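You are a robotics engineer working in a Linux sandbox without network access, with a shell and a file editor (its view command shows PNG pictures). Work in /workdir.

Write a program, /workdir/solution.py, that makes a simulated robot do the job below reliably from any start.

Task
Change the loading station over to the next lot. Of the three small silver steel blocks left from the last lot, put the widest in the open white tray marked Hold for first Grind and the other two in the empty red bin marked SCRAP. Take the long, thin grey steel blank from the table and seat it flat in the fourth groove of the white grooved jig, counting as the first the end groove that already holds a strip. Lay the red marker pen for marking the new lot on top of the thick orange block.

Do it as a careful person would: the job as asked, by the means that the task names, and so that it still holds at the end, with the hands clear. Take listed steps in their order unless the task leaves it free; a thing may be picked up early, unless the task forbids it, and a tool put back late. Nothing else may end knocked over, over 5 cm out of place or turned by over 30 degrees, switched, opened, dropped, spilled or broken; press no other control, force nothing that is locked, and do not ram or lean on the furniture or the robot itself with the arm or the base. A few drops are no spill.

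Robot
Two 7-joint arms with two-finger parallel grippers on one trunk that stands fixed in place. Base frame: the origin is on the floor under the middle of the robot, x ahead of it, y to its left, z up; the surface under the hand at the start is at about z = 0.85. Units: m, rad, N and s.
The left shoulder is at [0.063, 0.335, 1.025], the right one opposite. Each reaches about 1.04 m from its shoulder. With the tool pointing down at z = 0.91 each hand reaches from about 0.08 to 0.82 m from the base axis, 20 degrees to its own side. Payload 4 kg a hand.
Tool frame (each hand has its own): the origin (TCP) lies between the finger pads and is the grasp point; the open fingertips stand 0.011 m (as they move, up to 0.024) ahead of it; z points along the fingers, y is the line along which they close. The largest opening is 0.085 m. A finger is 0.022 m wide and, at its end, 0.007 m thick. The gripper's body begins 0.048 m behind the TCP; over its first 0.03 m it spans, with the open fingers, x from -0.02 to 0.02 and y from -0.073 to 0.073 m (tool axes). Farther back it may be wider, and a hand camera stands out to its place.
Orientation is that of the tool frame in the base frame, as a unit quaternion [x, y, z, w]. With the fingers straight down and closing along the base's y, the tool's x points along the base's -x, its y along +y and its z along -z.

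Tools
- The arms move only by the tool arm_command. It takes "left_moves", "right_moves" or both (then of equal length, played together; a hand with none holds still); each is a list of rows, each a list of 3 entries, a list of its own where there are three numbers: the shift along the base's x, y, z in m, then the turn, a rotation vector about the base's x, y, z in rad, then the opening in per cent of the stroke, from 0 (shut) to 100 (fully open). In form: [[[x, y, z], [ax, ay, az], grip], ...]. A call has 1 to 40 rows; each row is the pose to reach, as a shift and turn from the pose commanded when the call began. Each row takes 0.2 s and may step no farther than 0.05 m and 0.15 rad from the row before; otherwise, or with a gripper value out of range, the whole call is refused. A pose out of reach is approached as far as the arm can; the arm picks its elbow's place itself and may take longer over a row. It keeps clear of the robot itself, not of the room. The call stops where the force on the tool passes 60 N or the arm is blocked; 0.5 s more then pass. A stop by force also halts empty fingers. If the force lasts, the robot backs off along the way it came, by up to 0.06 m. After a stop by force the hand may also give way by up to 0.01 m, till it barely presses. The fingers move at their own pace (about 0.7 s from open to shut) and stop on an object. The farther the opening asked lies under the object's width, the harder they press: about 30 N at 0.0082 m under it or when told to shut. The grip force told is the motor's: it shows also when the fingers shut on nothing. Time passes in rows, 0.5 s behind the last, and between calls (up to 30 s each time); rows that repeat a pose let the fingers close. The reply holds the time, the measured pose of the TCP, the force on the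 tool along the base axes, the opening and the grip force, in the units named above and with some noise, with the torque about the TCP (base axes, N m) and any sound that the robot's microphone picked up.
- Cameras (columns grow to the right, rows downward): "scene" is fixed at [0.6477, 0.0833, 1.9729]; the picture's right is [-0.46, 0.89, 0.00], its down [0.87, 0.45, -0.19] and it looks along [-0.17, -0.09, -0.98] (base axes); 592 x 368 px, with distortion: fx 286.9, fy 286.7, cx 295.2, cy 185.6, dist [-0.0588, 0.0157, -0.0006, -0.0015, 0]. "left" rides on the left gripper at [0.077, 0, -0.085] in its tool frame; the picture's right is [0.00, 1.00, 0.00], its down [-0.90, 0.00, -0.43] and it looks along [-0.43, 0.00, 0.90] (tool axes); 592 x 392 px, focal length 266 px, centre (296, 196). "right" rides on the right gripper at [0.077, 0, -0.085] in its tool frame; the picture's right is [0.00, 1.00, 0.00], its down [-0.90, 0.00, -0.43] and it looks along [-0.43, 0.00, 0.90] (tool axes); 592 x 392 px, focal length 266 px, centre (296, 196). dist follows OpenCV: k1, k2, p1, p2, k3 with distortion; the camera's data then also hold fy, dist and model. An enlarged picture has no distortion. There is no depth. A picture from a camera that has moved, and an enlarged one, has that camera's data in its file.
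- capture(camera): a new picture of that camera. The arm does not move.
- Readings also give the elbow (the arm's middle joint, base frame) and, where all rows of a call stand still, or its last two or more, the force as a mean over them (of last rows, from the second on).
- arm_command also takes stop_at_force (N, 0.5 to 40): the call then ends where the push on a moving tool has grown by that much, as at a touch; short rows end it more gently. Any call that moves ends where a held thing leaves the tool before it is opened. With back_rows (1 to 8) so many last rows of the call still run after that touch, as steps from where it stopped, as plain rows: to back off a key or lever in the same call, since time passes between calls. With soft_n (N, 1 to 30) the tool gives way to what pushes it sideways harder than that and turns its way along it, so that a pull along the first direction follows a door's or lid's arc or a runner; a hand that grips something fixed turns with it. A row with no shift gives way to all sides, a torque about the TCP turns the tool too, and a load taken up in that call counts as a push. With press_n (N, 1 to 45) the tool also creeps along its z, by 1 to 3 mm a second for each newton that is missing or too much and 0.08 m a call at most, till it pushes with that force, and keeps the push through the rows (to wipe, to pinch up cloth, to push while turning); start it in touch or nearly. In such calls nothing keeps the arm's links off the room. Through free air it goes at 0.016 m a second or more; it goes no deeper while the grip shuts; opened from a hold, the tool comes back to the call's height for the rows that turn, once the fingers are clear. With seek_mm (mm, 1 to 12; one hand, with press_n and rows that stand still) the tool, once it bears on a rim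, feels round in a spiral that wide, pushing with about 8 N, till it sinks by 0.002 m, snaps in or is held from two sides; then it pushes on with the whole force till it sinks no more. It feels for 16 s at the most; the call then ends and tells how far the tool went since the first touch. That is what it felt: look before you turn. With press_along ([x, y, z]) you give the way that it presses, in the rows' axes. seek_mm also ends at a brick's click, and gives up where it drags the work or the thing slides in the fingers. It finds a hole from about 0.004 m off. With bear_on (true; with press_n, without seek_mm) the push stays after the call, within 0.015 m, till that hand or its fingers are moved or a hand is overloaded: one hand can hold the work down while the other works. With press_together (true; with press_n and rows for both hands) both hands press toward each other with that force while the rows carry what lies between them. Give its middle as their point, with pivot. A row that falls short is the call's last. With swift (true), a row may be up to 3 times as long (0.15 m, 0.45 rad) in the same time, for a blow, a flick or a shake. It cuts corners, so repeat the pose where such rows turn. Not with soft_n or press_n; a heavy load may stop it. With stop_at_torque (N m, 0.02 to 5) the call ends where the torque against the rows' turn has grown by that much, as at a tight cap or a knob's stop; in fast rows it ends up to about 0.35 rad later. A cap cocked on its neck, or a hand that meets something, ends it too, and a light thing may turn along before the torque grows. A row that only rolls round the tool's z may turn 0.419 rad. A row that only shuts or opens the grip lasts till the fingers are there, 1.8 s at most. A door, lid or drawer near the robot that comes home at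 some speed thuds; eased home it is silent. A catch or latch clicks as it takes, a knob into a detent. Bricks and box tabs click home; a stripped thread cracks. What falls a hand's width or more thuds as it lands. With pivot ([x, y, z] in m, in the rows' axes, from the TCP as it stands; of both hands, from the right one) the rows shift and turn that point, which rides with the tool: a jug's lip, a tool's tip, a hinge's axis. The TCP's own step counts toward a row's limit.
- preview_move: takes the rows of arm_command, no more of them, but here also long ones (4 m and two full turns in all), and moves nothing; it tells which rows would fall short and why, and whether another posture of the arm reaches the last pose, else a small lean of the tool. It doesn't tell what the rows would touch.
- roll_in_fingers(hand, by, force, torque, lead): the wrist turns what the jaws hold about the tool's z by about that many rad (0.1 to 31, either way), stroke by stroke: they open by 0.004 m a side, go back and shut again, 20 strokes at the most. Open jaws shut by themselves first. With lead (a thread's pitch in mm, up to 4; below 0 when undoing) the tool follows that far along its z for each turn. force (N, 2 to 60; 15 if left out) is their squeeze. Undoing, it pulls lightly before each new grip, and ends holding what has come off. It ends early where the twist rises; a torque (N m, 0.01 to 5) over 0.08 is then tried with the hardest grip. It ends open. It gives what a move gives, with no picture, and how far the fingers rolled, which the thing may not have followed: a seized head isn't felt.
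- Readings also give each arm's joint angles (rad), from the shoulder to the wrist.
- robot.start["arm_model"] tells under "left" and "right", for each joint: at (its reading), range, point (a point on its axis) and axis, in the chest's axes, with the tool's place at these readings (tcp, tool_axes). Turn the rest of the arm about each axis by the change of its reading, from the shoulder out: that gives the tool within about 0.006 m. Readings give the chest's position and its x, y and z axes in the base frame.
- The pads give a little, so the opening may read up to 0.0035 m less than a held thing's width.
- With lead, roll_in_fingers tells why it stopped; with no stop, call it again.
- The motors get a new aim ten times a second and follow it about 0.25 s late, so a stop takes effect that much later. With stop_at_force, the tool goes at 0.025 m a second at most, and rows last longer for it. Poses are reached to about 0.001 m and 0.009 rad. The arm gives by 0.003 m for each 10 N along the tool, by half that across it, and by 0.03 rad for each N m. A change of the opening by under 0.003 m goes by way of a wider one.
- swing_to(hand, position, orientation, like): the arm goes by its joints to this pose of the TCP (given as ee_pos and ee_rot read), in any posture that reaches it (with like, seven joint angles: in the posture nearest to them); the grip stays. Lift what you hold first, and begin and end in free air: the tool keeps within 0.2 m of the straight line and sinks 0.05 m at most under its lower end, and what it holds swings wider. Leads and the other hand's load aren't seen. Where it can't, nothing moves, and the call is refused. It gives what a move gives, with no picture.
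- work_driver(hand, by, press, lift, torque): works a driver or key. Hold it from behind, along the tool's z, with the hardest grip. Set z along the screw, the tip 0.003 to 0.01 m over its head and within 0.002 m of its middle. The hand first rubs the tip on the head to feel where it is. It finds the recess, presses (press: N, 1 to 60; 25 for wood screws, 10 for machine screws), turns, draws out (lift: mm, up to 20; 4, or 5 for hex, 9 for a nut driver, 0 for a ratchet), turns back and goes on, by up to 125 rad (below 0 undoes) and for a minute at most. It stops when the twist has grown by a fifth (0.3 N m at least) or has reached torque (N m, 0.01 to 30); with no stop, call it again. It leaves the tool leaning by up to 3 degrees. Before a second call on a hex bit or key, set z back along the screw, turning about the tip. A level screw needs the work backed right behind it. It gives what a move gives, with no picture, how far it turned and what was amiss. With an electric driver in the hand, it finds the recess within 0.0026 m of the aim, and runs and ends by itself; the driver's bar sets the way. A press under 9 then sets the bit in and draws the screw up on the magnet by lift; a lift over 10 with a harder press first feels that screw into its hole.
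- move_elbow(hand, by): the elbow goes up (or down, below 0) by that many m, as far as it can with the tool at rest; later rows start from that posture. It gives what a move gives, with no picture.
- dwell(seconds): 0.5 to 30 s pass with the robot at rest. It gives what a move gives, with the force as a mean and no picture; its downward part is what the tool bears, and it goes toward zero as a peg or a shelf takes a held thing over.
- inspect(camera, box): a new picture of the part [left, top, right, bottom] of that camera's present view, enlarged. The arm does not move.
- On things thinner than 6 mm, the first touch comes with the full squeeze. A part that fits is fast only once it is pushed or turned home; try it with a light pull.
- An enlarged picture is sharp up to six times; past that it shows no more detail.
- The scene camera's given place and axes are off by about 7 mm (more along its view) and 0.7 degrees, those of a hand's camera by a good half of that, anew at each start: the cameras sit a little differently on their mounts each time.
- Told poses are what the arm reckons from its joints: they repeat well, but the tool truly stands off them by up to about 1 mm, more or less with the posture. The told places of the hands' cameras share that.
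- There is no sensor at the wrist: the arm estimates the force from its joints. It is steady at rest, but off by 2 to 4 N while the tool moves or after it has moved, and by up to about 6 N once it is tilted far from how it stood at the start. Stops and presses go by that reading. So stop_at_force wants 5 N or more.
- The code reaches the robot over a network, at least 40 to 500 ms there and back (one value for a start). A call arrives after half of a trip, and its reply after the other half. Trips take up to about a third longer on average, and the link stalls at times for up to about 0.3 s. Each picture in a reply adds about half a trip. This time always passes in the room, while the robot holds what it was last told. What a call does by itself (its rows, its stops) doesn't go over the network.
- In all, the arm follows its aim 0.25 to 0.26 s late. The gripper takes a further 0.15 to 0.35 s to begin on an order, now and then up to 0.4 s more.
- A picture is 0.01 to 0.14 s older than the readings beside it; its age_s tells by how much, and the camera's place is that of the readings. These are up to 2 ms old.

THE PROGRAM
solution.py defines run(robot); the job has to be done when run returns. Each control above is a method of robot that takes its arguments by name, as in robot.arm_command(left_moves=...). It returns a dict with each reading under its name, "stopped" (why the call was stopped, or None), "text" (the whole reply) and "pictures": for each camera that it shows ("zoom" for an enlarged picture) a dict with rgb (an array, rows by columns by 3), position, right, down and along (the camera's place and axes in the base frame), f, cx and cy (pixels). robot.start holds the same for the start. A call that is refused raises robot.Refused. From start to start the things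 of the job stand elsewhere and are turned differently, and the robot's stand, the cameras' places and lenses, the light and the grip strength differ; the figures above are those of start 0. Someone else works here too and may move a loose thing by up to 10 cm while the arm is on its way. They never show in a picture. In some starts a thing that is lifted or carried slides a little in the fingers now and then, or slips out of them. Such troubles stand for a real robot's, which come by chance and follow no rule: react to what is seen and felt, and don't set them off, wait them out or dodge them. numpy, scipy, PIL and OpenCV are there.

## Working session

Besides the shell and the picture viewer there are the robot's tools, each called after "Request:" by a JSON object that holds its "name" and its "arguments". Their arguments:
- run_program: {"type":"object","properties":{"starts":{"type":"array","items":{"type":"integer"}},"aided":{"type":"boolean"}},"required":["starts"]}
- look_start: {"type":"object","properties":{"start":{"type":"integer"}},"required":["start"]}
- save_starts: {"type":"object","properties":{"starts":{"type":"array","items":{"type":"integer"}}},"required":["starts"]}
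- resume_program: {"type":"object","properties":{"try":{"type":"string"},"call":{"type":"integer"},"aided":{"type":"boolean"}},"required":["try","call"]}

Start 0 reads:
clock: 0.0
left_ee_pos: [0.342, 0.1568, 1.216]
left_ee_rot: [0.0, 1.0, 0.0, 0.0]
left_contact_force: [0.0, 0.0, 0.0]
left_torque: [0.0, 0.0, 0.0]
left_finger_gap: 0.0852
left_gripper_force: 0.0
left_joint angles: [0.515, 0.066, -0.037, 1.244, 0.003, 1.831, 2.592]
left_elbow: [0.0869, 0.3208, 1.4452]
right_ee_pos: [0.332, -0.1757, 1.2036]
right_ee_rot: [0.0, 1.0, 0.0, 0.0]
right_contact_force: [0.0, 0.0, 0.0]
right_torque: [0.0, 0.0, 0.0]
right_finger_gap: 0.0852
right_gripper_force: 0.0
right_joint angles: [0.534, 0.014, 0.024, 1.342, 0.0, 1.787, 2.632]
right_elbow: [0.0679, -0.3317, 1.446]
chest position: [0.0001, 0.0002, 1.025]
chest axes: [[1.0, -0.0002, 0.0], [0.0002, 1.0, 0.0], [0.0, 0.0, 1.0]]
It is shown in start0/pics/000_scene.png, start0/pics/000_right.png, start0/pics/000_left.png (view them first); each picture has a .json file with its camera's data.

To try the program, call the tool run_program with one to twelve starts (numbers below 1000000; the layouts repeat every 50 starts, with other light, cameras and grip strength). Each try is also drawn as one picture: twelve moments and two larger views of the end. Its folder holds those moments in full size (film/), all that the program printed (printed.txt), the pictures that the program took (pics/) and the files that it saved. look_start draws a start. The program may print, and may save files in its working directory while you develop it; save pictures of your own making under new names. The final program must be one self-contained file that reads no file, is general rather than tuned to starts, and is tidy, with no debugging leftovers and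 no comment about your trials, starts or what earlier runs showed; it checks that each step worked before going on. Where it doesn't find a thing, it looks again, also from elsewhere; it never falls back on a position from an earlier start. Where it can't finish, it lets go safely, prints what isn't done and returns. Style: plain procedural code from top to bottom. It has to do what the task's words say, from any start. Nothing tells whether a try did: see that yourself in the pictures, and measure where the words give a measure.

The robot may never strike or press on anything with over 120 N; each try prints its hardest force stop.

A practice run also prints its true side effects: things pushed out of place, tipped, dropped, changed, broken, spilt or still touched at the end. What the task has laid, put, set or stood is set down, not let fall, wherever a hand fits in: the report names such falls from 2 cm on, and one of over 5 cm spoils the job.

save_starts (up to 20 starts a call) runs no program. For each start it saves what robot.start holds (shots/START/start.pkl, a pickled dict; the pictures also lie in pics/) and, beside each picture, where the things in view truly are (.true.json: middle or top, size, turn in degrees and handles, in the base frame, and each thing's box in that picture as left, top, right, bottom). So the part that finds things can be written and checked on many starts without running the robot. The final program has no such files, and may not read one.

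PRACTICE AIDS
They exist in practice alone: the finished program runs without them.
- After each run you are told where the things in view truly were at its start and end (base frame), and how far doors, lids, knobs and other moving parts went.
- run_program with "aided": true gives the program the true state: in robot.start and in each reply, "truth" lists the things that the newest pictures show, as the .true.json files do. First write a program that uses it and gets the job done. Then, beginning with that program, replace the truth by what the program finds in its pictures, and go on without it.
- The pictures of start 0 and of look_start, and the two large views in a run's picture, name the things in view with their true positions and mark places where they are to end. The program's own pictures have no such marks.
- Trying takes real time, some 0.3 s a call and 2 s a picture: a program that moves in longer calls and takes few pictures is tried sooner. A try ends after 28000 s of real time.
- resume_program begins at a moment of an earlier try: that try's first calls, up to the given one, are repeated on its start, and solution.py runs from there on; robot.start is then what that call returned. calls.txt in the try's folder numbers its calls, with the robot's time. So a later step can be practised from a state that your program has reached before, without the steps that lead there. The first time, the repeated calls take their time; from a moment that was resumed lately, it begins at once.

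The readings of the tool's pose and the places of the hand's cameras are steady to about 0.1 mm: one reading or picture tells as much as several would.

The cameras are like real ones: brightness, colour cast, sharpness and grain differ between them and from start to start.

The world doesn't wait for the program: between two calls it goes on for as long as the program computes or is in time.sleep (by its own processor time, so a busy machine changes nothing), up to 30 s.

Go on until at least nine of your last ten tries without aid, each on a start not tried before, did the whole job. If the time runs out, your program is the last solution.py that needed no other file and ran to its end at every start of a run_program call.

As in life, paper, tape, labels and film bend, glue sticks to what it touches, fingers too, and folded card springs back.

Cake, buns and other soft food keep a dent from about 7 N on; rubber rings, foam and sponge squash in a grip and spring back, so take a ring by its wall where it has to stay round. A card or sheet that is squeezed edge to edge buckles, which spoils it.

```bash
cd /workdir; ls -laR . | head -50; cat start0/pics/*.json; nproc; python3 -c "import cv2, scipy, numpy; print(cv2.__version__, scipy.__version__, numpy.__version__)"
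```

```text
.:
total 16
drwxr-xr-x  4 agent agent 4096 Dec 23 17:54 .
drwxr-xr-x 22 root  root  4096 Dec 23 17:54 ..
drwxr-xr-x  2 agent agent 4096 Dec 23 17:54 pics
drwxr-xr-x  3 agent agent 4096 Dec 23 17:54 start0

./pics:
total 8
drwxr-xr-x 2 agent agent 4096 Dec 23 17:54 .
drwxr-xr-x 4 agent agent 4096 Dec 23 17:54 ..

./start0:
total 12
drwxr-xr-x 3 agent agent 4096 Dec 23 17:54 .
drwxr-xr-x 4 agent agent 4096 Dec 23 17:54 ..
drwxr-xr-x 2 agent agent 4096 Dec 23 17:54 pics

./start0/pics:
total 1008
drwxr-xr-x 2 agent agent   4096 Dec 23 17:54 .
drwxr-xr-x 3 agent agent   4096 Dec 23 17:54 ..
-rw-r--r-- 1 agent agent    195 Jan  1  1970 000_left.json
-rw-r--r-- 1 agent agent 338929 Jan  1  1970 000_left.png
-rw-r--r-- 1 agent agent    194 Jan  1  1970 000_right.json
-rw-r--r-- 1 agent agent 294027 Jan  1  1970 000_right.png
-rw-r--r-- 1 agent agent    278 Jan  1  1970 000_scene.json
-rw-r--r-- 1 agent agent 374050 Jan  1  1970 000_scene.png
{"position": [0.2647, 0.156, 1.3007], "right": [-0.0006, 1.0, -0.0003], "down": [0.9026, 0.0007, 0.4303], "along": [0.4303, 0.0001, -0.9026], "f": 265.8, "cx": 296.0, "cy": 196.0, "age_s": 0.026}{"position": [0.2559, -0.1752, 1.2878], "right": [-0.0018, 1.0, -0.0008], "down": [0.9027, 0.0019, 0.4304], "along": [0.4304, 0.0, -0.9027], "f": 265.8, "cx": 296.0, "cy": 196.0, "age_s": 0.044}{"position": [0.6477, 0.0833, 1.9729], "right": [-0.4583, 0.8888, 0.0], "down": [0.8723, 0.4498, -0.1916], "along": [-0.1703, -0.0878, -0.9815], "f": 286.9, "cx": 295.2, "cy": 185.6, "fy": 286.7, "dist": [-0.0588, 0.0157, -0.0006, -0.0015, 0], "model": "radial", "age_s": 0.047}2
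4.12.0 1.16.1 2.3.5
```

View /workdir/start0/pics/000_scene.png

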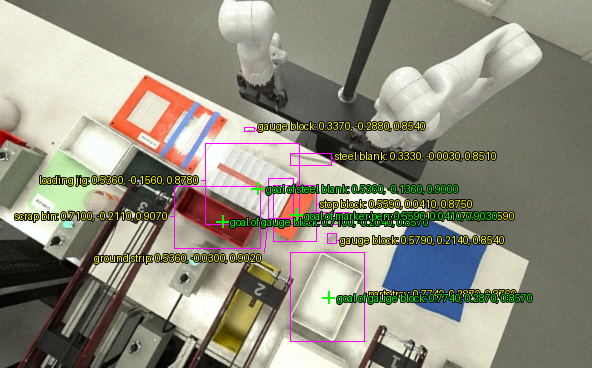

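View /workdir/start0/pics/000_right.png

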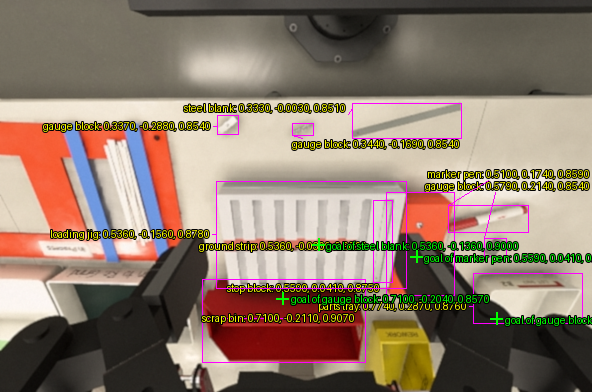

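View /workdir/start0/pics/000_left.png

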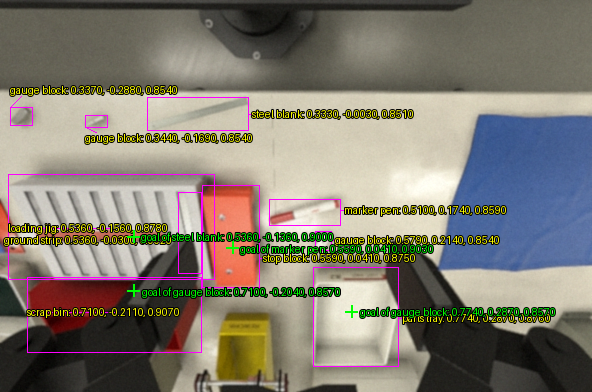

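Request:
{"name": "save_starts", "arguments": {"starts": [0,1,2,3,4,5,6,7,8,9,10,11,12,13,14,15,16,17,18,19]}}

```text
shots/0: start.pkl, pics/000_scene.true.json, pics/000_right.true.json, pics/000_left.true.json
shots/1: start.pkl, pics/000_scene.true.json, pics/000_right.true.json, pics/000_left.true.json
shots/2: start.pkl, pics/000_scene.true.json, pics/000_right.true.json, pics/000_left.true.json
shots/3: start.pkl, pics/000_scene.true.json, pics/000_right.true.json, pics/000_left.true.json
shots/4: start.pkl, pics/000_scene.true.json, pics/000_right.true.json, pics/000_left.true.json
shots/5: start.pkl, pics/000_scene.true.json, pics/000_right.true.json, pics/000_left.true.json
shots/6: start.pkl, pics/000_scene.true.json, pics/000_right.true.json, pics/000_left.true.json
shots/7: start.pkl, pics/000_scene.true.json, pics/000_right.true.json, pics/000_left.true.json
shots/8: start.pkl, pics/000_scene.true.json, pics/000_right.true.json, pics/000_left.true.json
shots/9: start.pkl, pics/000_scene.true.json, pics/000_right.true.json, pics/000_left.true.json
shots/10: start.pkl, pics/000_scene.true.json, pics/000_right.true.json, pics/000_left.true.json
shots/11: start.pkl, pics/000_scene.true.json, pics/000_right.true.json, pics/000_left.true.json
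shots/12: start.pkl, pics/000_scene.true.json, pics/000_right.true.json, pics/000_left.true.json
shots/13: start.pkl, pics/000_scene.true.json, pics/000_right.true.json, pics/000_left.true.json
shots/14: start.pkl, pics/000_scene.true.json, pics/000_right.true.json, pics/000_left.true.json
shots/15: start.pkl, pics/000_scene.true.json, pics/000_right.true.json, pics/000_left.true.json
shots/16: start.pkl, pics/000_scene.true.json, pics/000_right.true.json, pics/000_left.true.json
shots/17: start.pkl, pics/000_scene.true.json, pics/000_right.true.json, pics/000_left.true.json
shots/18: start.pkl, pics/000_scene.true.json, pics/000_right.true.json, pics/000_left.true.json
shots/19: start.pkl, pics/000_scene.true.json, pics/000_right.true.json, pics/000_left.true.json
```

```bash
cd /workdir; ls shots/0 shots/0/pics; cat shots/0/pics/000_scene.true.json; echo; python3 -c "
import pickle,pprint
d=pickle.load(open('shots/0/start.pkl','rb'))
for k,v in d.items():
    if k=='pictures':
        for c,p in v.items(): print(c,{a:(b if a!='rgb' else b.shape) for a,b in p.items()})
    else: print(k,v)
"
```

```text
shots/0:
pics
start.pkl

shots/0/pics:
000_left.json
000_left.png
000_left.true.json
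000_right.json
000_right.png
000_right.true.json
000_scene.json
000_scene.png
000_scene.true.json
{"time_s": 0.0, "things": [{"name": "gauge block", "centre": [0.344, -0.169, 0.854], "size": [0.035, 0.005, 0.009], "yaw": 114.0, "tilt": 0, "foot_top_z": [0.85, 0.859]}, {"name": "scrap bin", "centre": [0.71, -0.211, 0.907], "size": [0.103, 0.302, 0.115], "yaw": 0.0, "tilt": 0, "foot_top_z": [0.85, 0.965], "box": [174, 186, 260, 248]}, {"name": "gauge block", "centre": [0.337, -0.288, 0.854], "size": [0.035, 0.01, 0.009], "yaw": 126.0, "tilt": 0, "foot_top_z": [0.85, 0.859], "box": [244, 127, 254, 131]}, {"name": "gauge block", "centre": [0.579, 0.214, 0.854], "size": [0.035, 0.02, 0.009], "yaw": -21.0, "tilt": 0, "foot_top_z": [0.85, 0.859], "box": [327, 233, 336, 243]}, {"name": "parts tray", "centre": [0.774, 0.287, 0.876], "size": [0.258, 0.172, 0.052], "yaw": -179.0, "tilt": 0, "foot_top_z": [0.85, 0.902], "box": [290, 252, 364, 341]}, {"name": "steel blank", "centre": [0.333, -0.003, 0.851], "size": [0.172, 0.012, 0.002], "yaw": -76.0, "tilt": 0, "foot_top_z": [0.85, 0.852], "box": [290, 153, 331, 165]}, {"name": "fourth jig groove", "top": [0.536, -0.136, 0.9], "size": [0.015, 0.178], "yaw": -90.0}, {"name": "marker pen", "centre": [0.51, 0.174, 0.859], "size": [0.135, 0.02, 0.018], "yaw": -73.0, "tilt": 0, "foot_top_z": [0.85, 0.868], "box": [313, 212, 348, 224]}, {"name": "stop block", "centre": [0.559, 0.041, 0.875], "size": [0.08, 0.2, 0.05], "yaw": -90.0, "tilt": 0, "foot_top_z": [0.85, 0.9], "box": [273, 185, 316, 241]}, {"name": "loading jig", "centre": [0.536, -0.156, 0.878], "size": [0.305, 0.198, 0.056], "yaw": -90.0, "tilt": 0, "foot_top_z": [0.85, 0.906], "box": [205, 143, 299, 224]}, {"name": "ground strip", "centre": [0.536, -0.03, 0.902], "size": [0.172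, 0.012, 0.002], "yaw": 0.0, "tilt": 0, "foot_top_z": [0.901, 0.903], "box": [268, 178, 293, 218]}]}
stopped None
text clock: 0.0
left_ee_pos: [0.342, 0.1568, 1.216]
left_ee_rot: [0.0, 1.0, 0.0, 0.0]
left_contact_force: [0.0, 0.0, 0.0]
left_torque: [0.0, 0.0, 0.0]
left_finger_gap: 0.0852
left_gripper_force: 0.0
left_joint angles: [0.515, 0.066, -0.037, 1.244, 0.003, 1.831, 2.592]
left_elbow: [0.0869, 0.3208, 1.4452]
right_ee_pos: [0.332, -0.1757, 1.2036]
right_ee_rot: [0.0, 1.0, 0.0, 0.0]
right_contact_force: [0.0, 0.0, 0.0]
right_torque: [0.0, 0.0, 0.0]
right_finger_gap: 0.0852
right_gripper_force: 0.0
right_joint angles: [0.534, 0.014, 0.024, 1.342, 0.0, 1.787, 2.632]
right_elbow: [0.0679, -0.3317, 1.446]
chest position: [0.0001, 0.0002, 1.025]
chest axes: [[1.0, -0.0002, 0.0], [0.0002, 1.0, 0.0], [0.0, 0.0, 1.0]]
clock 0.0
left_ee_pos [0.342, 0.1568, 1.216]
left_ee_rot [0.0, 1.0, 0.0, 0.0]
left_contact_force [0.0, 0.0, 0.0]
left_torque [0.0, 0.0, 0.0]
left_finger_gap 0.0852
left_gripper_force 0.0
left_joint angles [0.515, 0.066, -0.037, 1.244, 0.003, 1.831, 2.592]
left_elbow [0.0869, 0.3208, 1.4452]
right_ee_pos [0.332, -0.1757, 1.2036]
right_ee_rot [0.0, 1.0, 0.0, 0.0]
right_contact_force [0.0, 0.0, 0.0]
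right_torque [0.0, 0.0, 0.0]
right_finger_gap 0.0852
right_gripper_force 0.0
right_joint angles [0.534, 0.014, 0.024, 1.342, 0.0, 1.787, 2.632]
right_elbow [0.0679, -0.3317, 1.446]
chest position [0.0001, 0.0002, 1.025]
chest axes [[1.0, -0.0002, 0.0], [0.0002, 1.0, 0.0], [0.0, 0.0, 1.0]]
scene {'position': array([0.6477, 0.0833, 1.9729]), 'right': array([-0.4583,  0.8888,  0.    ]), 'down': array([ 0.8723,  0.4498, -0.1916]), 'along': array([-0.1703, -0.0878, -0.9815]), 'f': 286.9, 'cx': 295.2, 'cy': 185.6, 'fy': 286.7, 'dist': array([-0.0588,  0.0157, -0.0006, -0.0015,  0.    ]), 'model': 'radial', 'age_s': 0.047, 'rgb': (368, 592, 3)}
right {'position': array([ 0.2559, -0.1752,  1.2878]), 'right': array([-1.8e-03,  1.0e+00, -8.0e-04]), 'down': array([0.9027, 0.0019, 0.4304]), 'along': array([ 0.4304,  0.    , -0.9027]), 'f': 265.8, 'cx': 296.0, 'cy': 196.0, 'age_s': 0.044, 'rgb': (392, 592, 3)}
left {'position': array([0.2647, 0.156 , 1.3007]), 'right': array([-6.e-04,  1.e+00, -3.e-04]), 'down': array([9.026e-01, 7.000e-04, 4.303e-01]), 'along': array([ 4.303e-01,  1.000e-04, -9.026e-01]), 'f': 265.8, 'cx': 296.0, 'cy': 196.0, 'age_s': 0.026, 'rgb': (392, 592, 3)}
arm_model {'left': {'at': [0.51417, 0.0658, -0.03648, 1.24512, 0.00297, 1.83137, 2.59164], 'range': [[-3.05433, 3.05433], [-2.19911, 2.19911], [-3.05433, 3.05433], [0.03491, 2.53073], [-3.05433, 3.05433], [-2.04204, 2.04204], [-3.05433, 3.05433]], 'point': [[0.06, 0.33, -0.1284], [0.0626, 0.3347, 0.0], [0.0778, 0.3334, 0.2099], [0.0865, 0.3212, 0.4199], [0.2549, 0.2105, 0.4735], [0.3421, 0.1568, 0.5007], [0.342, 0.1568, 0.3332]], 'axis': [[0.0, 0.0, -1.0], [0.4918, 0.8707, 0.0], [0.0572, -0.0323, 0.9978], [0.5232, 0.8522, -0.0024], [0.8239, -0.5051, 0.2571], [0.5225, 0.8526, 0.0004], [-0.0003, 0.0006, -1.0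]], 'slides': [False, False, False, False, False, False, False], 'tcp': [0.3419, 0.1569, 0.1912], 'tool_axes': [[-1.0, -0.0002, 0.0003], [-0.0002, 1.0, 0.0006], [-0.0003, 0.0006, -1.0]]}, 'right': {'at': [0.53477, 0.01326, 0.02391, 1.34181, -0.00087, 1.78704, 2.63143], 'range': [[-3.05433, 3.05433], [-2.19911, 2.19911], [-3.05433, 3.05433], [0.03491, 2.53073], [-3.05433, 3.05433], [-2.04204, 2.04204], [-3.05433, 3.05433]], 'point': [[0.06, -0.33, -0.1284], [0.0627, -0.3346, 0.0], [0.0684, -0.3387, 0.2104], [0.0676, -0.3317, 0.4207], [0.2421, -0.2266, 0.4654], [0.3323, -0.1758, 0.4881], [0.3321, -0.1756, 0.3206]], 'axis': [[0.0, 0.0, 1.0], [-0.5096, 0.8604, 0.0], [-0.0114, -0.0067, -0.9999], [-0.489, 0.8723, -0.0003], [-0.852, -0.4777, -0.2142], [-0.4891, 0.8722, 0.0005], [0.0005, -0.0003, 1.0]], 'slides': [False, False, False, False, False, False, False], 'tcp': [0.3321, -0.1756, 0.1786], 'tool_axes': [[-1.0, -0.0009, 0.0005], [-0.0009, 1.0, 0.0003], [-0.0005, 0.0003, -1.0]]}}
```

```bash
cd /workdir; cat > tab.py <<'E'
import json,sys,glob,os,pickle
for s in sorted(int(x) for x in os.listdir('shots')):
    T={}
    for c in ['scene','left','right']:
        for t in json.load(open(f'shots/{s}/pics/000_{c}.true.json'))['things']:
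            T[(t['name'],tuple(t.get('centre',t.get('top'))))]=t
    d=pickle.load(open(f'shots/{s}/start.pkl','rb'))
    print('== ',s,d['left_ee_pos'],d['right_ee_pos'],d['pictures']['scene']['position'],d['chest position'])
    for k in sorted(T): t=T[k]; print('   ',k[0],k[1],t['size'],t['yaw'],t.get('foot_top_z'))
E
python3 tab.py
python3 -c "
import cv2,numpy as np
for g in range(2):
  ims=[]
  for s in range(g*6,g*6+6):
    ims.append(cv2.imread(f'shots/{s}/pics/000_scene.png'))
  cv2.imwrite(f'pics/m{g}.png',np.vstack([np.hstack(ims[i:i+2]) for i in (0,2,4)]))
"
```

```text
==  0 [0.342, 0.1568, 1.216] [0.332, -0.1757, 1.2036] [0.6477 0.0833 1.9729] [0.0001, 0.0002, 1.025]
    fourth jig groove (0.536, -0.136, 0.9) [0.015, 0.178] -90.0 None
    gauge block (0.337, -0.288, 0.854) [0.035, 0.01, 0.009] 126.0 [0.85, 0.859]
    gauge block (0.344, -0.169, 0.854) [0.035, 0.005, 0.009] 114.0 [0.85, 0.859]
    gauge block (0.579, 0.214, 0.854) [0.035, 0.02, 0.009] -21.0 [0.85, 0.859]
    ground strip (0.536, -0.03, 0.902) [0.172, 0.012, 0.002] 0.0 [0.901, 0.903]
    loading jig (0.536, -0.156, 0.878) [0.305, 0.198, 0.056] -90.0 [0.85, 0.906]
    marker pen (0.51, 0.174, 0.859) [0.135, 0.02, 0.018] -73.0 [0.85, 0.868]
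    parts tray (0.774, 0.287, 0.876) [0.258, 0.172, 0.052] -179.0 [0.85, 0.902]
    scrap bin (0.71, -0.211, 0.907) [0.103, 0.302, 0.115] 0.0 [0.85, 0.965]
    steel blank (0.333, -0.003, 0.851) [0.172, 0.012, 0.002] -76.0 [0.85, 0.852]
    stop block (0.559, 0.041, 0.875) [0.08, 0.2, 0.05] -90.0 [0.85, 0.9]
==  1 [0.3589, 0.1118, 1.1561] [0.4239, -0.1789, 1.156] [0.5172 0.3352 1.8792] [0.0, 0.0002, 1.0248]
    fourth jig groove (0.536, -0.186, 0.9) [0.015, 0.178] -90.0 None
    gauge block (0.358, -0.223, 0.854) [0.035, 0.01, 0.009] 162.0 [0.85, 0.859]
    gauge block (0.36, -0.125, 0.854) [0.035, 0.005, 0.009] 114.0 [0.85, 0.859]
    gauge block (0.631, 0.137, 0.854) [0.035, 0.02, 0.009] -138.0 [0.85, 0.859]
    ground strip (0.536, -0.08, 0.902) [0.172, 0.012, 0.002] 0.0 [0.901, 0.903]
    loading jig (0.536, -0.206, 0.878) [0.305, 0.198, 0.056] -90.0 [0.85, 0.906]
    marker pen (0.536, 0.163, 0.859) [0.135, 0.02, 0.018] -32.0 [0.85, 0.868]
    parts tray (0.824, 0.232, 0.876) [0.258, 0.172, 0.052] -90.0 [0.85, 0.902]
    plastic guide (0.47, -0.493, 0.86) [0.024, 0.274, 0.002] -91.0 [0.859, 0.86]
    plastic spacer (0.457, -0.511, 0.86) [0.007, 0.196, 0.002] -91.0 [0.859, 0.861]
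    scrap bin (0.71, -0.261, 0.907) [0.103, 0.302, 0.115] 0.0 [0.85, 0.965]
    steel blank (0.316, -0.072, 0.851) [0.172, 0.012, 0.002] -91.0 [0.85, 0.852]
    stop block (0.559, -0.009, 0.875) [0.08, 0.2, 0.05] -90.0 [0.85, 0.9]
==  2 [0.3496, 0.1389, 1.2088] [0.3432, -0.1509, 1.2297] [0.7422 0.1664 1.9352] [0.0001, 0.0, 1.0247]
    fourth jig groove (0.536, -0.186, 0.9) [0.015, 0.178] -90.0 None
    gauge block (0.338, -0.331, 0.854) [0.035, 0.01, 0.009] 77.0 [0.85, 0.859]
    gauge block (0.359, -0.234, 0.854) [0.035, 0.005, 0.009] -107.0 [0.85, 0.859]
    gauge block (0.589, 0.216, 0.854) [0.035, 0.02, 0.009] 150.0 [0.85, 0.859]
    ground strip (0.536, -0.08, 0.902) [0.172, 0.012, 0.002] 0.0 [0.901, 0.903]
    loading jig (0.536, -0.206, 0.878) [0.305, 0.198, 0.056] -90.0 [0.85, 0.906]
    marker pen (0.457, 0.156, 0.859) [0.135, 0.02, 0.018] -47.0 [0.85, 0.868]
    parts tray (0.824, 0.232, 0.876) [0.258, 0.172, 0.052] -90.0 [0.85, 0.902]
    scrap bin (0.71, -0.261, 0.907) [0.103, 0.302, 0.115] 0.0 [0.85, 0.965]
    steel blank (0.338, 0.003, 0.851) [0.172, 0.012, 0.002] -78.0 [0.85, 0.852]
    stop block (0.574, 0.015, 0.875) [0.08, 0.2, 0.05] -92.0 [0.85, 0.9]
==  3 [0.3179, 0.2009, 1.2426] [0.3528, -0.1314, 1.1564] [ 0.708  -0.0551  1.9253] [-0.0001, -0.0, 1.0248]
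    fourth jig groove (0.386, -0.086, 0.9) [0.015, 0.178] -90.0 None
    gauge block (0.255, -0.103, 0.854) [0.035, 0.005, 0.009] -28.0 [0.85, 0.859]
    gauge block (0.307, -0.279, 0.854) [0.035, 0.01, 0.009] 8.0 [0.85, 0.859]
    gauge block (0.437, 0.211, 0.854) [0.035, 0.02, 0.009] -152.0 [0.85, 0.859]
    ground strip (0.386, 0.021, 0.902) [0.172, 0.012, 0.002] 0.0 [0.901, 0.903]Traceback (most recent call last):
  File "/workdir/tab.py", line 9, in <module>
    for k in sorted(T): t=T[k]; print('   ',k[0],k[1],t['size'],t['yaw'],t.get('foot_top_z'))
                                                      ~^^^^^^^^
KeyError: 'size'
```

View /workdir/pics/m0.png

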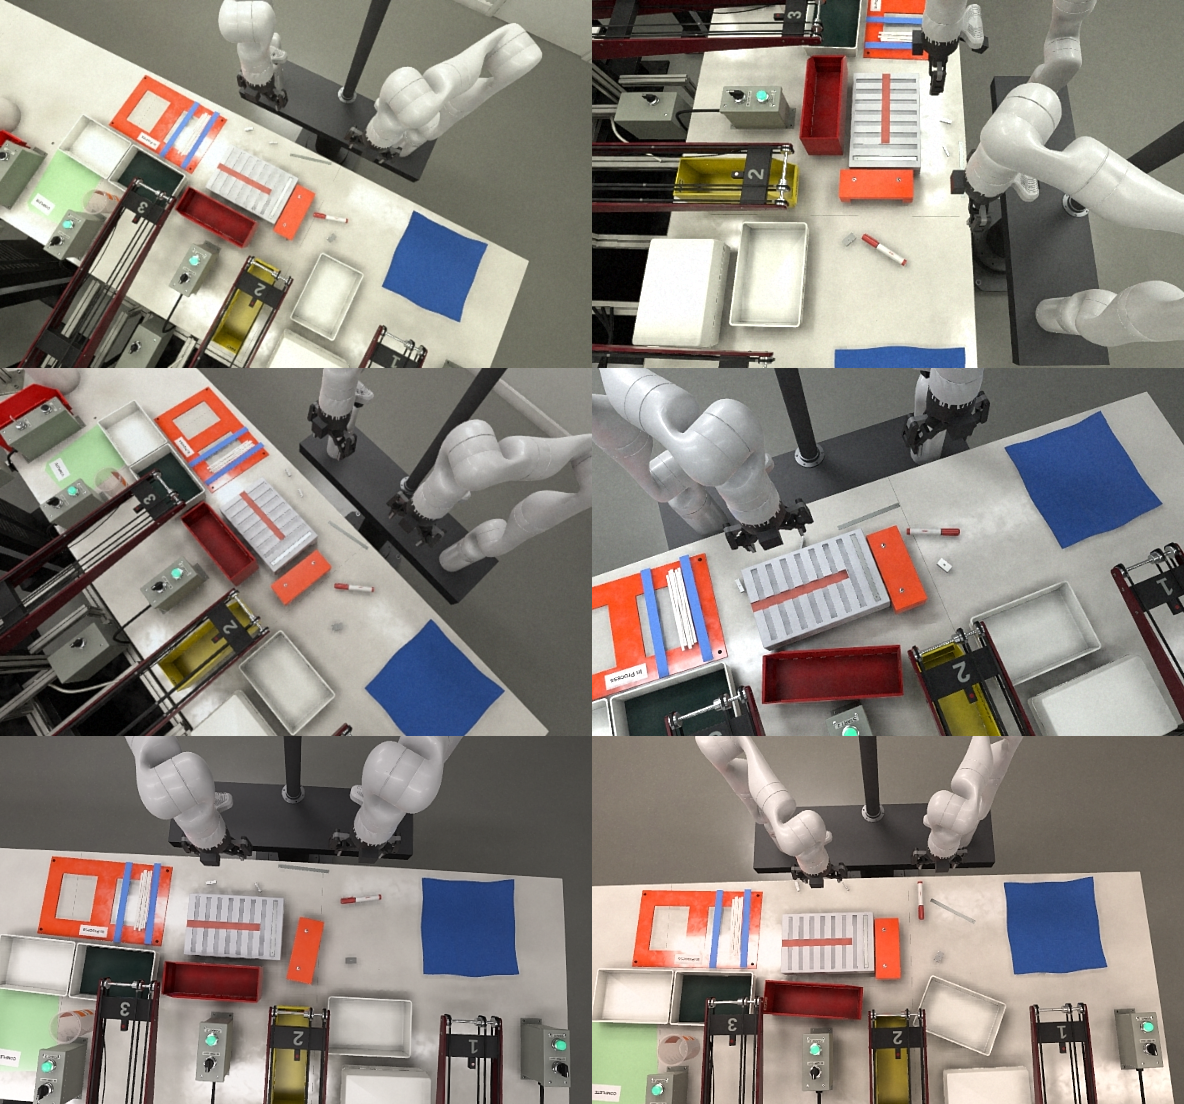

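```bash
cd /workdir; cat > tab.py <<'E'
import json,sys,glob,os,pickle
rows={}
for s in sorted(int(x) for x in os.listdir('shots')):
    T={}
    for c in ['scene','left','right']:
        for t in json.load(open(f'shots/{s}/pics/000_{c}.true.json'))['things']:
            T[(t['name'],tuple(t.get('centre',t.get('top',[0]))))]=t
    d=pickle.load(open(f'shots/{s}/start.pkl','rb'))
    rows.setdefault('robot',[]).append((s,d['left_ee_pos'],d['right_ee_pos'],list(map(float,d['pictures']['scene']['position'])),d['pictures']['scene']['f'],d['pictures']['scene']['rgb'].shape[:2],d['pictures']['left']['f']))
    for k in sorted(T):
        t=T[k]; rows.setdefault((k[0],str(t.get('size'))),[]).append((s,k[1],t.get('yaw')) if 'size' in t else (s,t))
for k,v in rows.items():
    print(k)
    if k=='robot':
        for x in v: print('  ',x)
    else: print('  ',' | '.join(' '.join(map(str,x)) for x in v))
E
python3 tab.py
```

```text
robot
   (0, [0.342, 0.1568, 1.216], [0.332, -0.1757, 1.2036], [0.6477, 0.0833, 1.9729], 286.9, (368, 592), 265.8)
   (1, [0.3589, 0.1118, 1.1561], [0.4239, -0.1789, 1.156], [0.5172, 0.3352, 1.8792], 381.3, (368, 592), 265.8)
   (2, [0.3496, 0.1389, 1.2088], [0.3432, -0.1509, 1.2297], [0.7422, 0.1664, 1.9352], 318.1, (368, 592), 265.8)
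   (3, [0.3179, 0.2009, 1.2426], [0.3528, -0.1314, 1.1564], [0.708, -0.0551, 1.9253], 449.3, (368, 592), 265.8)
   (4, [0.3329, 0.1753, 1.2242], [0.3492, -0.1387, 1.2013], [0.5938, 0.0492, 1.9614], 338.6, (368, 592), 265.8)
   (5, [0.3289, 0.1824, 1.1905], [0.3507, -0.1361, 1.1563], [0.746, 0.0449, 2.328], 442.1, (368, 592), 265.8)
   (6, [0.363, 0.0989, 1.1562], [0.4252, -0.1747, 1.156], [0.3529, -0.3929, 2.2473], 452.0, (368, 592), 265.8)
   (7, [0.3692, 0.0711, 1.156], [0.3386, -0.164, 1.2291], [0.5947, -0.0497, 2.2972], 394.6, (368, 592), 265.8)
   (8, [0.4156, 0.196, 1.156], [0.4134, -0.2018, 1.1558], [0.3883, -0.1394, 1.9571], 431.0, (368, 592), 265.8)
   (9, [0.3581, 0.1156, 1.1559], [0.3212, -0.195, 1.2245], [0.6222, -0.2146, 1.9475], 400.9, (368, 592), 265.8)
   (10, [0.3553, 0.1229, 1.1823], [0.4135, -0.2015, 1.1559], [0.6265, 0.2795, 1.9391], 285.8, (368, 592), 265.8)
   (11, [0.3656, 0.0891, 1.1559], [0.4006, -0.2255, 1.1562], [0.9244, 0.0079, 2.2157], 424.3, (368, 592), 265.8)
   (12, [0.421, 0.184, 1.1565], [0.3556, -0.1227, 1.1558], [0.4841, -0.1703, 2.2886], 396.9, (368, 592), 265.8)
   (13, [0.3613, 0.1068, 1.1903], [0.314, -0.2072, 1.2383], [0.5498, -0.333, 1.9323], 308.4, (368, 592), 265.8)
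   (14, [0.3499, 0.1394, 1.2017], [0.3945, -0.2366, 1.1563], [0.7098, -0.0498, 1.9465], 443.3, (368, 592), 265.8)
   (15, [0.3619, 0.1035, 1.1562], [0.3742, -0.2671, 1.1551], [0.3027, -0.172, 1.9297], 282.9, (368, 592), 265.8)
   (16, [0.3558, 0.123, 1.1561], [0.4055, -0.2175, 1.156], [0.4428, 0.297, 2.3026], 472.9, (368, 592), 265.8)
   (17, [0.3576, 0.1172, 1.1562], [0.3171, -0.2023, 1.2142], [0.6968, 0.0922, 1.9248], 302.1, (368, 592), 265.8)
   (18, [0.3469, 0.1454, 1.2231], [0.3454, -0.1481, 1.1845], [0.7215, -0.0569, 1.9314], 440.4, (368, 592), 265.8)
   (19, [0.3697, 0.0754, 1.1565], [0.3387, -0.1634, 1.1915], [0.7264, -0.3139, 1.8809], 296.9, (368, 592), 265.8)
('fourth jig groove', '[0.015, 0.178]')
   0 (0.536, -0.136, 0.9) -90.0 | 1 (0.536, -0.186, 0.9) -90.0 | 2 (0.536, -0.186, 0.9) -90.0 | 3 (0.386, -0.086, 0.9) -90.0 | 4 (0.486, -0.136, 0.9) -90.0 | 5 (0.486, -0.136, 0.9) -90.0 | 6 (0.486, -0.186, 0.9) -90.0 | 7 (0.486, -0.236, 0.9) -90.0 | 8 (0.486, -0.186, 0.9) -90.0 | 9 (0.486, -0.186, 0.9) -90.0 | 10 (0.436, -0.136, 0.9) -90.0 | 11 (0.486, -0.236, 0.9) -90.0 | 12 (0.436, -0.136, 0.9) -90.0 | 13 (0.486, -0.236, 0.9) -90.0 | 14 (0.486, -0.186, 0.9) -90.0 | 15 (0.436, -0.236, 0.9) -90.0 | 16 (0.486, -0.186, 0.9) -90.0 | 17 (0.486, -0.236, 0.9) -90.0 | 18 (0.486, -0.136, 0.9) -90.0 | 19 (0.486, -0.236, 0.9) -90.0
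('gauge block', '[0.035, 0.01, 0.009]')
   0 (0.337, -0.288, 0.854) 126.0 | 1 (0.358, -0.223, 0.854) 162.0 | 2 (0.338, -0.331, 0.854) 77.0 | 3 (0.307, -0.279, 0.854) 8.0 | 4 (0.339, -0.254, 0.854) -80.0 | 5 (0.276, -0.268, 0.854) 17.0 | 6 (0.331, -0.285, 0.854) 23.0 | 7 (0.3, -0.284, 0.854) 69.0 | 8 (0.262, -0.207, 0.854) 76.0 | 9 (0.303, -0.291, 0.854) 112.0 | 10 (0.273, -0.293, 0.854) -87.0 | 11 (0.307, -0.379, 0.854) 27.0 | 12 (0.278, -0.217, 0.854) -24.0 | 13 (0.266, -0.281, 0.854) -52.0 | 14 (0.353, -0.314, 0.854) 0.0 | 15 (0.296, -0.289, 0.854) 50.0 | 16 (0.302, -0.302, 0.854) -85.0 | 17 (0.27, -0.282, 0.854) 29.0 | 18 (0.311, -0.329, 0.854) 107.0 | 19 (0.303, -0.226, 0.854) -5.0
('gauge block', '[0.035, 0.005, 0.009]')
   0 (0.344, -0.169, 0.854) 114.0 | 1 (0.36, -0.125, 0.854) 114.0 | 2 (0.359, -0.234, 0.854) -107.0 | 3 (0.255, -0.103, 0.854) -28.0 | 4 (0.347, -0.095, 0.854) 35.0 | 5 (0.281, -0.099, 0.854) -143.0 | 6 (0.33, -0.212, 0.854) 65.0 | 7 (0.32, -0.175, 0.854) -173.0 | 8 (0.32, -0.106, 0.854) -8.0 | 9 (0.342, -0.202, 0.854) 9.0 | 10 (0.23, -0.153, 0.854) 68.0 | 11 (0.283, -0.182, 0.854) -158.0 | 12 (0.307, -0.009, 0.854) -4.0 | 13 (0.312, -0.257, 0.854) 142.0 | 14 (0.353, -0.23, 0.854) 76.0 | 15 (0.282, -0.169, 0.854) -173.0 | 16 (0.32, -0.143, 0.854) 123.0 | 17 (0.315, -0.187, 0.854) 154.0 | 18 (0.294, -0.167, 0.854) 52.0 | 19 (0.328, -0.125, 0.854) 166.0
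('gauge block', '[0.035, 0.02, 0.009]')
   0 (0.579, 0.214, 0.854) -21.0 | 1 (0.631, 0.137, 0.854) -138.0 | 2 (0.589, 0.216, 0.854) 150.0 | 3 (0.437, 0.211, 0.854) -152.0 | 4 (0.573, 0.224, 0.854) 94.0 | 5 (0.537, 0.214, 0.854) 145.0 | 6 (0.58, 0.137, 0.854) -150.0 | 7 (0.529, 0.071, 0.854) 32.0 | 8 (0.529, 0.148, 0.854) 111.0 | 9 (0.572, 0.214, 0.854) -125.0 | 10 (0.512, 0.242, 0.854) -120.0 | 11 (0.56, 0.133, 0.854) -100.0 | 12 (0.518, 0.162, 0.854) -77.0 | 13 (0.547, 0.135, 0.854) 157.0 | 14 (0.57, 0.131, 0.854) 122.0 | 15 (0.524, 0.095, 0.854) 104.0 | 16 (0.572, 0.126, 0.854) -136.0 | 17 (0.595, 0.14, 0.854) 84.0 | 18 (0.533, 0.179, 0.854) -49.0 | 19 (0.601, 0.09, 0.854) -138.0
('ground strip', '[0.172, 0.012, 0.002]')
   0 (0.536, -0.03, 0.902) 0.0 | 1 (0.536, -0.08, 0.902) 0.0 | 2 (0.536, -0.08, 0.902) 0.0 | 3 (0.386, 0.021, 0.902) 0.0 | 4 (0.486, -0.03, 0.902) 0.0 | 5 (0.486, -0.03, 0.902) 0.0 | 6 (0.486, -0.079, 0.902) 0.0 | 7 (0.486, -0.13, 0.902) 0.0 | 8 (0.486, -0.079, 0.902) 0.0 | 9 (0.486, -0.08, 0.902) 0.0 | 10 (0.436, -0.03, 0.902) 0.0 | 11 (0.486, -0.129, 0.902) 0.0 | 12 (0.436, -0.03, 0.902) 0.0 | 13 (0.486, -0.129, 0.902) 0.0 | 14 (0.486, -0.079, 0.902) 0.0 | 15 (0.436, -0.13, 0.902) 0.0 | 16 (0.486, -0.079, 0.902) 0.0 | 17 (0.486, -0.129, 0.902) 0.0 | 18 (0.486, -0.029, 0.902) 0.0 | 19 (0.486, -0.129, 0.902) 0.0
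('loading jig', '[0.305, 0.198, 0.056]')
   0 (0.536, -0.156, 0.878) -90.0 | 1 (0.536, -0.206, 0.878) -90.0 | 2 (0.536, -0.206, 0.878) -90.0 | 3 (0.386, -0.105, 0.878) -90.0 | 4 (0.486, -0.156, 0.878) -90.0 | 5 (0.486, -0.156, 0.878) -90.0 | 6 (0.486, -0.205, 0.878) -90.0 | 7 (0.486, -0.256, 0.878) -90.0 | 8 (0.486, -0.205, 0.878) -90.0 | 9 (0.486, -0.206, 0.878) -90.0 | 10 (0.436, -0.156, 0.878) -90.0 | 11 (0.486, -0.255, 0.878) -90.0 | 12 (0.436, -0.156, 0.878) -90.0 | 13 (0.486, -0.255, 0.878) -90.0 | 14 (0.486, -0.205, 0.878) -90.0 | 15 (0.436, -0.256, 0.878) -90.0 | 16 (0.486, -0.205, 0.878) -90.0 | 17 (0.486, -0.255, 0.878) -90.0 | 18 (0.486, -0.155, 0.878) -90.0 | 19 (0.486, -0.255, 0.878) -90.0
('marker pen', '[0.135, 0.02, 0.018]')
   0 (0.51, 0.174, 0.859) -73.0 | 1 (0.536, 0.163, 0.859) -32.0 | 2 (0.457, 0.156, 0.859) -47.0 | 3 (0.346, 0.219, 0.859) 69.0 | 4 (0.367, 0.249, 0.859) -80.0 | 5 (0.34, 0.16, 0.859) 0.0 | 6 (0.438, 0.163, 0.859) -153.0 | 7 (0.34, 0.06, 0.859) 0.0 | 8 (0.423, 0.185, 0.859) 78.0 | 9 (0.341, 0.178, 0.859) -129.0 | 10 (0.416, 0.171, 0.859) 8.0 | 11 (0.394, 0.073, 0.859) 175.0 | 12 (0.319, 0.21, 0.859) 12.0 | 13 (0.437, 0.09, 0.859) 2.0 | 14 (0.426, 0.156, 0.859) 96.0 | 15 (0.266, 0.143, 0.859) -86.0 | 16 (0.406, 0.18, 0.859) -96.0 | 17 (0.49, 0.083, 0.859) 4.0 | 18 (0.34, 0.16, 0.859) 0.0 | 19 (0.435, 0.147, 0.859) 84.0
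('parts tray', '[0.258, 0.172, 0.052]')
   0 (0.774, 0.287, 0.876) -179.0 | 1 (0.824, 0.232, 0.876) -90.0 | 2 (0.824, 0.232, 0.876) -90.0 | 3 (0.674, 0.332, 0.876) -90.0 | 4 (0.774, 0.282, 0.876) -90.0 | 5 (0.733, 0.266, 0.876) -113.0 | 6 (0.77, 0.249, 0.876) 103.0 | 7 (0.774, 0.182, 0.876) -90.0 | 8 (0.774, 0.232, 0.876) -90.0 | 9 (0.774, 0.232, 0.876) -90.0 | 10 (0.724, 0.282, 0.876) -90.0 | 11 (0.733, 0.167, 0.876) 117.0 | 12 (0.724, 0.282, 0.876) -90.0 | 13 (0.741, 0.187, 0.876) 8.0 | 14 (0.714, 0.231, 0.876) -94.0 | 15 (0.701, 0.158, 0.876) -94.0 | 16 (0.762, 0.245, 0.876) -72.0 | 17 (0.749, 0.196, 0.876) -1.0 | 18 (0.725, 0.255, 0.876) 88.0 | 19 (0.774, 0.182, 0.876) -90.0
('scrap bin', '[0.103, 0.302, 0.115]')
   0 (0.71, -0.211, 0.907) 0.0 | 1 (0.71, -0.261, 0.907) 0.0 | 2 (0.71, -0.261, 0.907) 0.0 | 3 (0.596, -0.134, 0.907) -18.0 | 4 (0.66, -0.211, 0.907) 0.0 | 5 (0.675, -0.194, 0.907) 175.0 | 6 (0.66, -0.261, 0.907) 0.0 | 7 (0.66, -0.311, 0.907) 0.0 | 8 (0.66, -0.261, 0.907) 0.0 | 9 (0.683, -0.277, 0.907) 4.0 | 10 (0.672, -0.232, 0.909) 0.0 | 11 (0.66, -0.311, 0.907) 0.0 | 12 (0.61, -0.211, 0.907) 0.0 | 13 (0.66, -0.311, 0.907) 0.0 | 14 (0.685, -0.251, 0.907) 168.0 | 15 (0.61, -0.311, 0.907) 0.0 | 16 (0.66, -0.261, 0.907) 0.0 | 17 (0.684, -0.308, 0.907) -174.0 | 18 (0.66, -0.211, 0.907) 0.0 | 19 (0.66, -0.311, 0.907) 0.0
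('steel blank', '[0.172, 0.012, 0.002]')
   0 (0.333, -0.003, 0.851) -76.0 | 1 (0.316, -0.072, 0.851) -91.0 | 2 (0.338, 0.003, 0.851) -78.0 | 3 (0.243, 0.082, 0.851) 92.0 | 4 (0.273, 0.054, 0.851) -94.0 | 5 (0.379, 0.271, 0.851) 60.0 | 6 (0.263, 0.001, 0.851) -83.0 | 7 (0.351, 0.154, 0.851) -23.0 | 8 (0.357, 0.163, 0.851) -96.0 | 9 (0.32, 0.01, 0.851) 0.0 | 10 (0.387, 0.117, 0.851) 176.0 | 11 (0.311, -0.006, 0.851) -24.0 | 12 (0.228, 0.116, 0.851) 93.0 | 13 (0.296, 0.185, 0.851) -105.0 | 14 (0.289, -0.034, 0.851) -110.0 | 15 (0.323, 0.103, 0.851) 85.0 | 16 (0.297, 0.142, 0.851) -102.0 | 17 (0.378, 0.158, 0.851) -24.0 | 18 (0.278, -0.039, 0.851) 86.0 | 19 (0.276, 0.049, 0.851) -75.0
('stop block', '[0.08, 0.2, 0.05]')
   0 (0.559, 0.041, 0.875) -90.0 | 1 (0.559, -0.009, 0.875) -90.0 | 2 (0.574, 0.015, 0.875) -92.0 | 3 (0.409, 0.091, 0.875) -90.0 | 4 (0.549, 0.073, 0.875) -99.0 | 5 (0.509, 0.041, 0.875) -90.0 | 6 (0.531, 0.062, 0.875) -92.0 | 7 (0.509, -0.059, 0.875) -90.0 | 8 (0.509, -0.009, 0.875) -90.0 | 9 (0.534, 0.081, 0.875) -55.0 | 10 (0.459, 0.041, 0.875) -90.0 | 11 (0.509, -0.059, 0.875) -90.0 | 12 (0.459, 0.041, 0.875) -90.0 | 13 (0.509, -0.059, 0.875) -90.0 | 14 (0.509, -0.009, 0.875) -90.0 | 15 (0.459, -0.059, 0.875) -90.0 | 16 (0.509, -0.009, 0.875) -90.0 | 17 (0.529, -0.04, 0.875) 88.0 | 18 (0.509, 0.041, 0.875) -90.0 | 19 (0.509, -0.059, 0.875) -90.0
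('plastic guide', '[0.024, 0.274, 0.002]')
   1 (0.47, -0.493, 0.86) -91.0 | 3 (0.32, -0.393, 0.86) -91.0 | 5 (0.42, -0.443, 0.86) -91.0 | 6 (0.42, -0.493, 0.86) -91.0 | 8 (0.42, -0.493, 0.86) -91.0 | 10 (0.37, -0.443, 0.86) -91.0 | 11 (0.42, -0.543, 0.86) -91.0 | 12 (0.37, -0.443, 0.86) -91.0 | 14 (0.42, -0.493, 0.86) -91.0 | 15 (0.37, -0.543, 0.86) -91.0 | 16 (0.42, -0.493, 0.86) -91.0 | 18 (0.42, -0.443, 0.86) -91.0
('plastic spacer', '[0.007, 0.196, 0.002]')
   1 (0.457, -0.511, 0.86) -91.0 | 3 (0.308, -0.411, 0.86) -91.0 | 3 (0.31, -0.419, 0.86) -91.0 | 3 (0.318, -0.419, 0.862) -94.0 | 5 (0.407, -0.461, 0.86) -91.0 | 5 (0.41, -0.469, 0.86) -91.0 | 5 (0.418, -0.469, 0.862) -95.0 | 6 (0.408, -0.511, 0.86) -91.0 | 8 (0.408, -0.511, 0.86) -91.0 | 8 (0.41, -0.519, 0.86) -91.0 | 8 (0.415, -0.527, 0.86) -91.0 | 8 (0.418, -0.519, 0.862) -94.0 | 10 (0.357, -0.461, 0.86) -91.0 | 10 (0.36, -0.469, 0.86) -91.0 | 10 (0.368, -0.469, 0.862) -95.0 | 11 (0.408, -0.561, 0.86) -91.0 | 12 (0.357, -0.461, 0.86) -91.0 | 14 (0.408, -0.511, 0.86) -91.0 | 14 (0.41, -0.519, 0.86) -91.0 | 14 (0.415, -0.527, 0.86) -91.0 | 14 (0.418, -0.519, 0.862) -94.0 | 15 (0.357, -0.561, 0.86) -91.0 | 15 (0.36, -0.569, 0.86) -91.0 | 15 (0.365, -0.577, 0.86) -91.0 | 15 (0.368, -0.569, 0.862) -95.0 | 16 (0.408, -0.511, 0.86) -91.0 | 16 (0.41, -0.519, 0.86) -91.0 | 16 (0.415, -0.527, 0.86) -91.0 | 16 (0.418, -0.519, 0.862) -94.0
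('line two start button', 'None')
   3 {'name': 'line two start button', 'centre': [0.723, -0.132, 0.982], 'handles': [[0.723, -0.132, 0.986]], 'moves': 'slides', 'axis': [0.0, 0.0, -1.0], 'now': -0.0, 'shut_open': [0.0, 0.004], 'box': [289, 367, 304, 381]} | 6 {'name': 'line two start button', 'centre': [0.823, -0.232, 0.982], 'handles': [[0.823, -0.232, 0.986]], 'moves': 'slides', 'axis': [0.0, 0.0, -1.0], 'now': -0.0, 'shut_open': [0.0, 0.004]} | 10 {'name': 'line two start button', 'centre': [0.773, -0.182, 0.982], 'handles': [[0.773, -0.182, 0.986]], 'moves': 'slides', 'axis': [0.0, 0.0, -1.0], 'now': -0.0, 'shut_open': [0.0, 0.004], 'box': [303, 369, 319, 384]}
```

```bash
cd /workdir; cat > solution.py <<'E'
import numpy as np, pickle, time
from scipy.spatial.transform import Rotation as Rot

def run(robot):
    st = robot.start
    log=[]
    def rec(n,r):
        log.append((n,r)); print(n, {k:v['rgb'].shape for k,v in r.get('pictures',{}).items()}, r['clock'])
        return r
    r=rec('insp',robot.inspect(camera='scene',box=[190,130,330,230]))
    print(r['text'])
    print({k:v for k,v in r['pictures']['zoom'].items() if k!='rgb'})
    d=np.array([0.50,-0.136,1.05])-np.array(st['right_ee_pos'])
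    n=8
    r=rec('mv',robot.arm_command(right_moves=[[list(d*(i+1)/n),[0,0,0],100] for i in range(n)]))
    print(r['text']); print(r.keys())
    r=rec('cap',robot.capture(camera='right'))
    r=rec('insp',robot.inspect(camera='right',box=[296,100,592,296]))
    print({k:v for k,v in r['pictures']['zoom'].items() if k!='rgb'})
    r=rec('insp',robot.inspect(camera='right',box=[200,100,400,300]))
    print({k:v for k,v in r['pictures']['zoom'].items() if k!='rgb'})
    r=rec('insp',robot.inspect(camera='right',box=[200,0,400,60]))
    print({k:v for k,v in r['pictures']['zoom'].items() if k!='rgb'})
    r=rec('insp',robot.inspect(camera='right',box=[0,0,592,392]))
    print({k:v for k,v in r['pictures']['zoom'].items() if k!='rgb'})
    r=rec('pv',{**robot.preview_move(right_moves=[[[0.3,0,0],[0,0,0],100],[[0.5,0,0],[0,0,3],100]]),'clock':0})
    print(r)
    pickle.dump(log,open('log.pkl','wb'))
E
```

```text
(no output)
```

Request:
{"name": "run_program", "arguments": {"starts": [0], "aided": true}}

```text
start 0: the program crashed; ended at 0 s after 1 calls; force stops 0; side effects: none; picture: runs/002_start0/film.png
truly, at the start (base frame, m): gauge block middle [0.344, -0.169, 0.854], turned 114.0 degrees; scrap bin middle [0.71, -0.211, 0.907], turned 0.0 degrees; gauge block middle [0.337, -0.288, 0.854], turned 126.0 degrees; gauge block middle [0.579, 0.214, 0.854], turned -21.0 degrees; parts tray middle [0.774, 0.287, 0.876], turned -179.0 degrees; steel blank middle [0.333, -0.003, 0.851], turned -76.0 degrees; fourth jig groove top [0.536, -0.136, 0.9], turned -90.0 degrees; marker pen middle [0.51, 0.174, 0.859], turned -73.0 degrees; stop block middle [0.559, 0.041, 0.875], turned -90.0 degrees; loading jig middle [0.536, -0.156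, 0.878], turned -90.0 degrees; ground strip middle [0.536, -0.03, 0.902], turned 0.0 degrees
truly, at the end (base frame, m): gauge block middle [0.344, -0.169, 0.854], turned 114.0 degrees; scrap bin middle [0.71, -0.211, 0.907], turned 0.0 degrees; gauge block middle [0.337, -0.288, 0.854], turned 126.0 degrees; gauge block middle [0.579, 0.214, 0.854], turned -21.0 degrees; parts tray middle [0.774, 0.287, 0.876], turned -179.0 degrees; steel blank middle [0.333, -0.003, 0.851], turned -76.0 degrees; fourth jig groove top [0.536, -0.136, 0.9], turned -90.0 degrees; marker pen middle [0.51, 0.174, 0.859], turned -73.0 degrees; stop block middle [0.559, 0.041, 0.875], turned -90.0 degrees; loading jig middle [0.536, -0.156, 0.878], turned -90.0 degrees; ground strip middle [0.536, -0.03, 0.902], turned 0.0 degrees
Traceback (most recent call last):
  File "solution.py", line 10, in run
    r=rec('insp',robot.inspect(camera='scene',box=[190,130,330,230]))
  File "solution.py", line 8, in rec
    log.append((n,r)); print(n, {k:v['rgb'].shape for k,v in r.get('pictures',{}).items()}, r['clock'])
                                                                                            ~^^^^^^^^^
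KeyError: 'clock'
```

```bash
cd /workdir; sed -i "s/r\['clock'\])/r.get('clock'))/" solution.py
```

```text
(no output)
```

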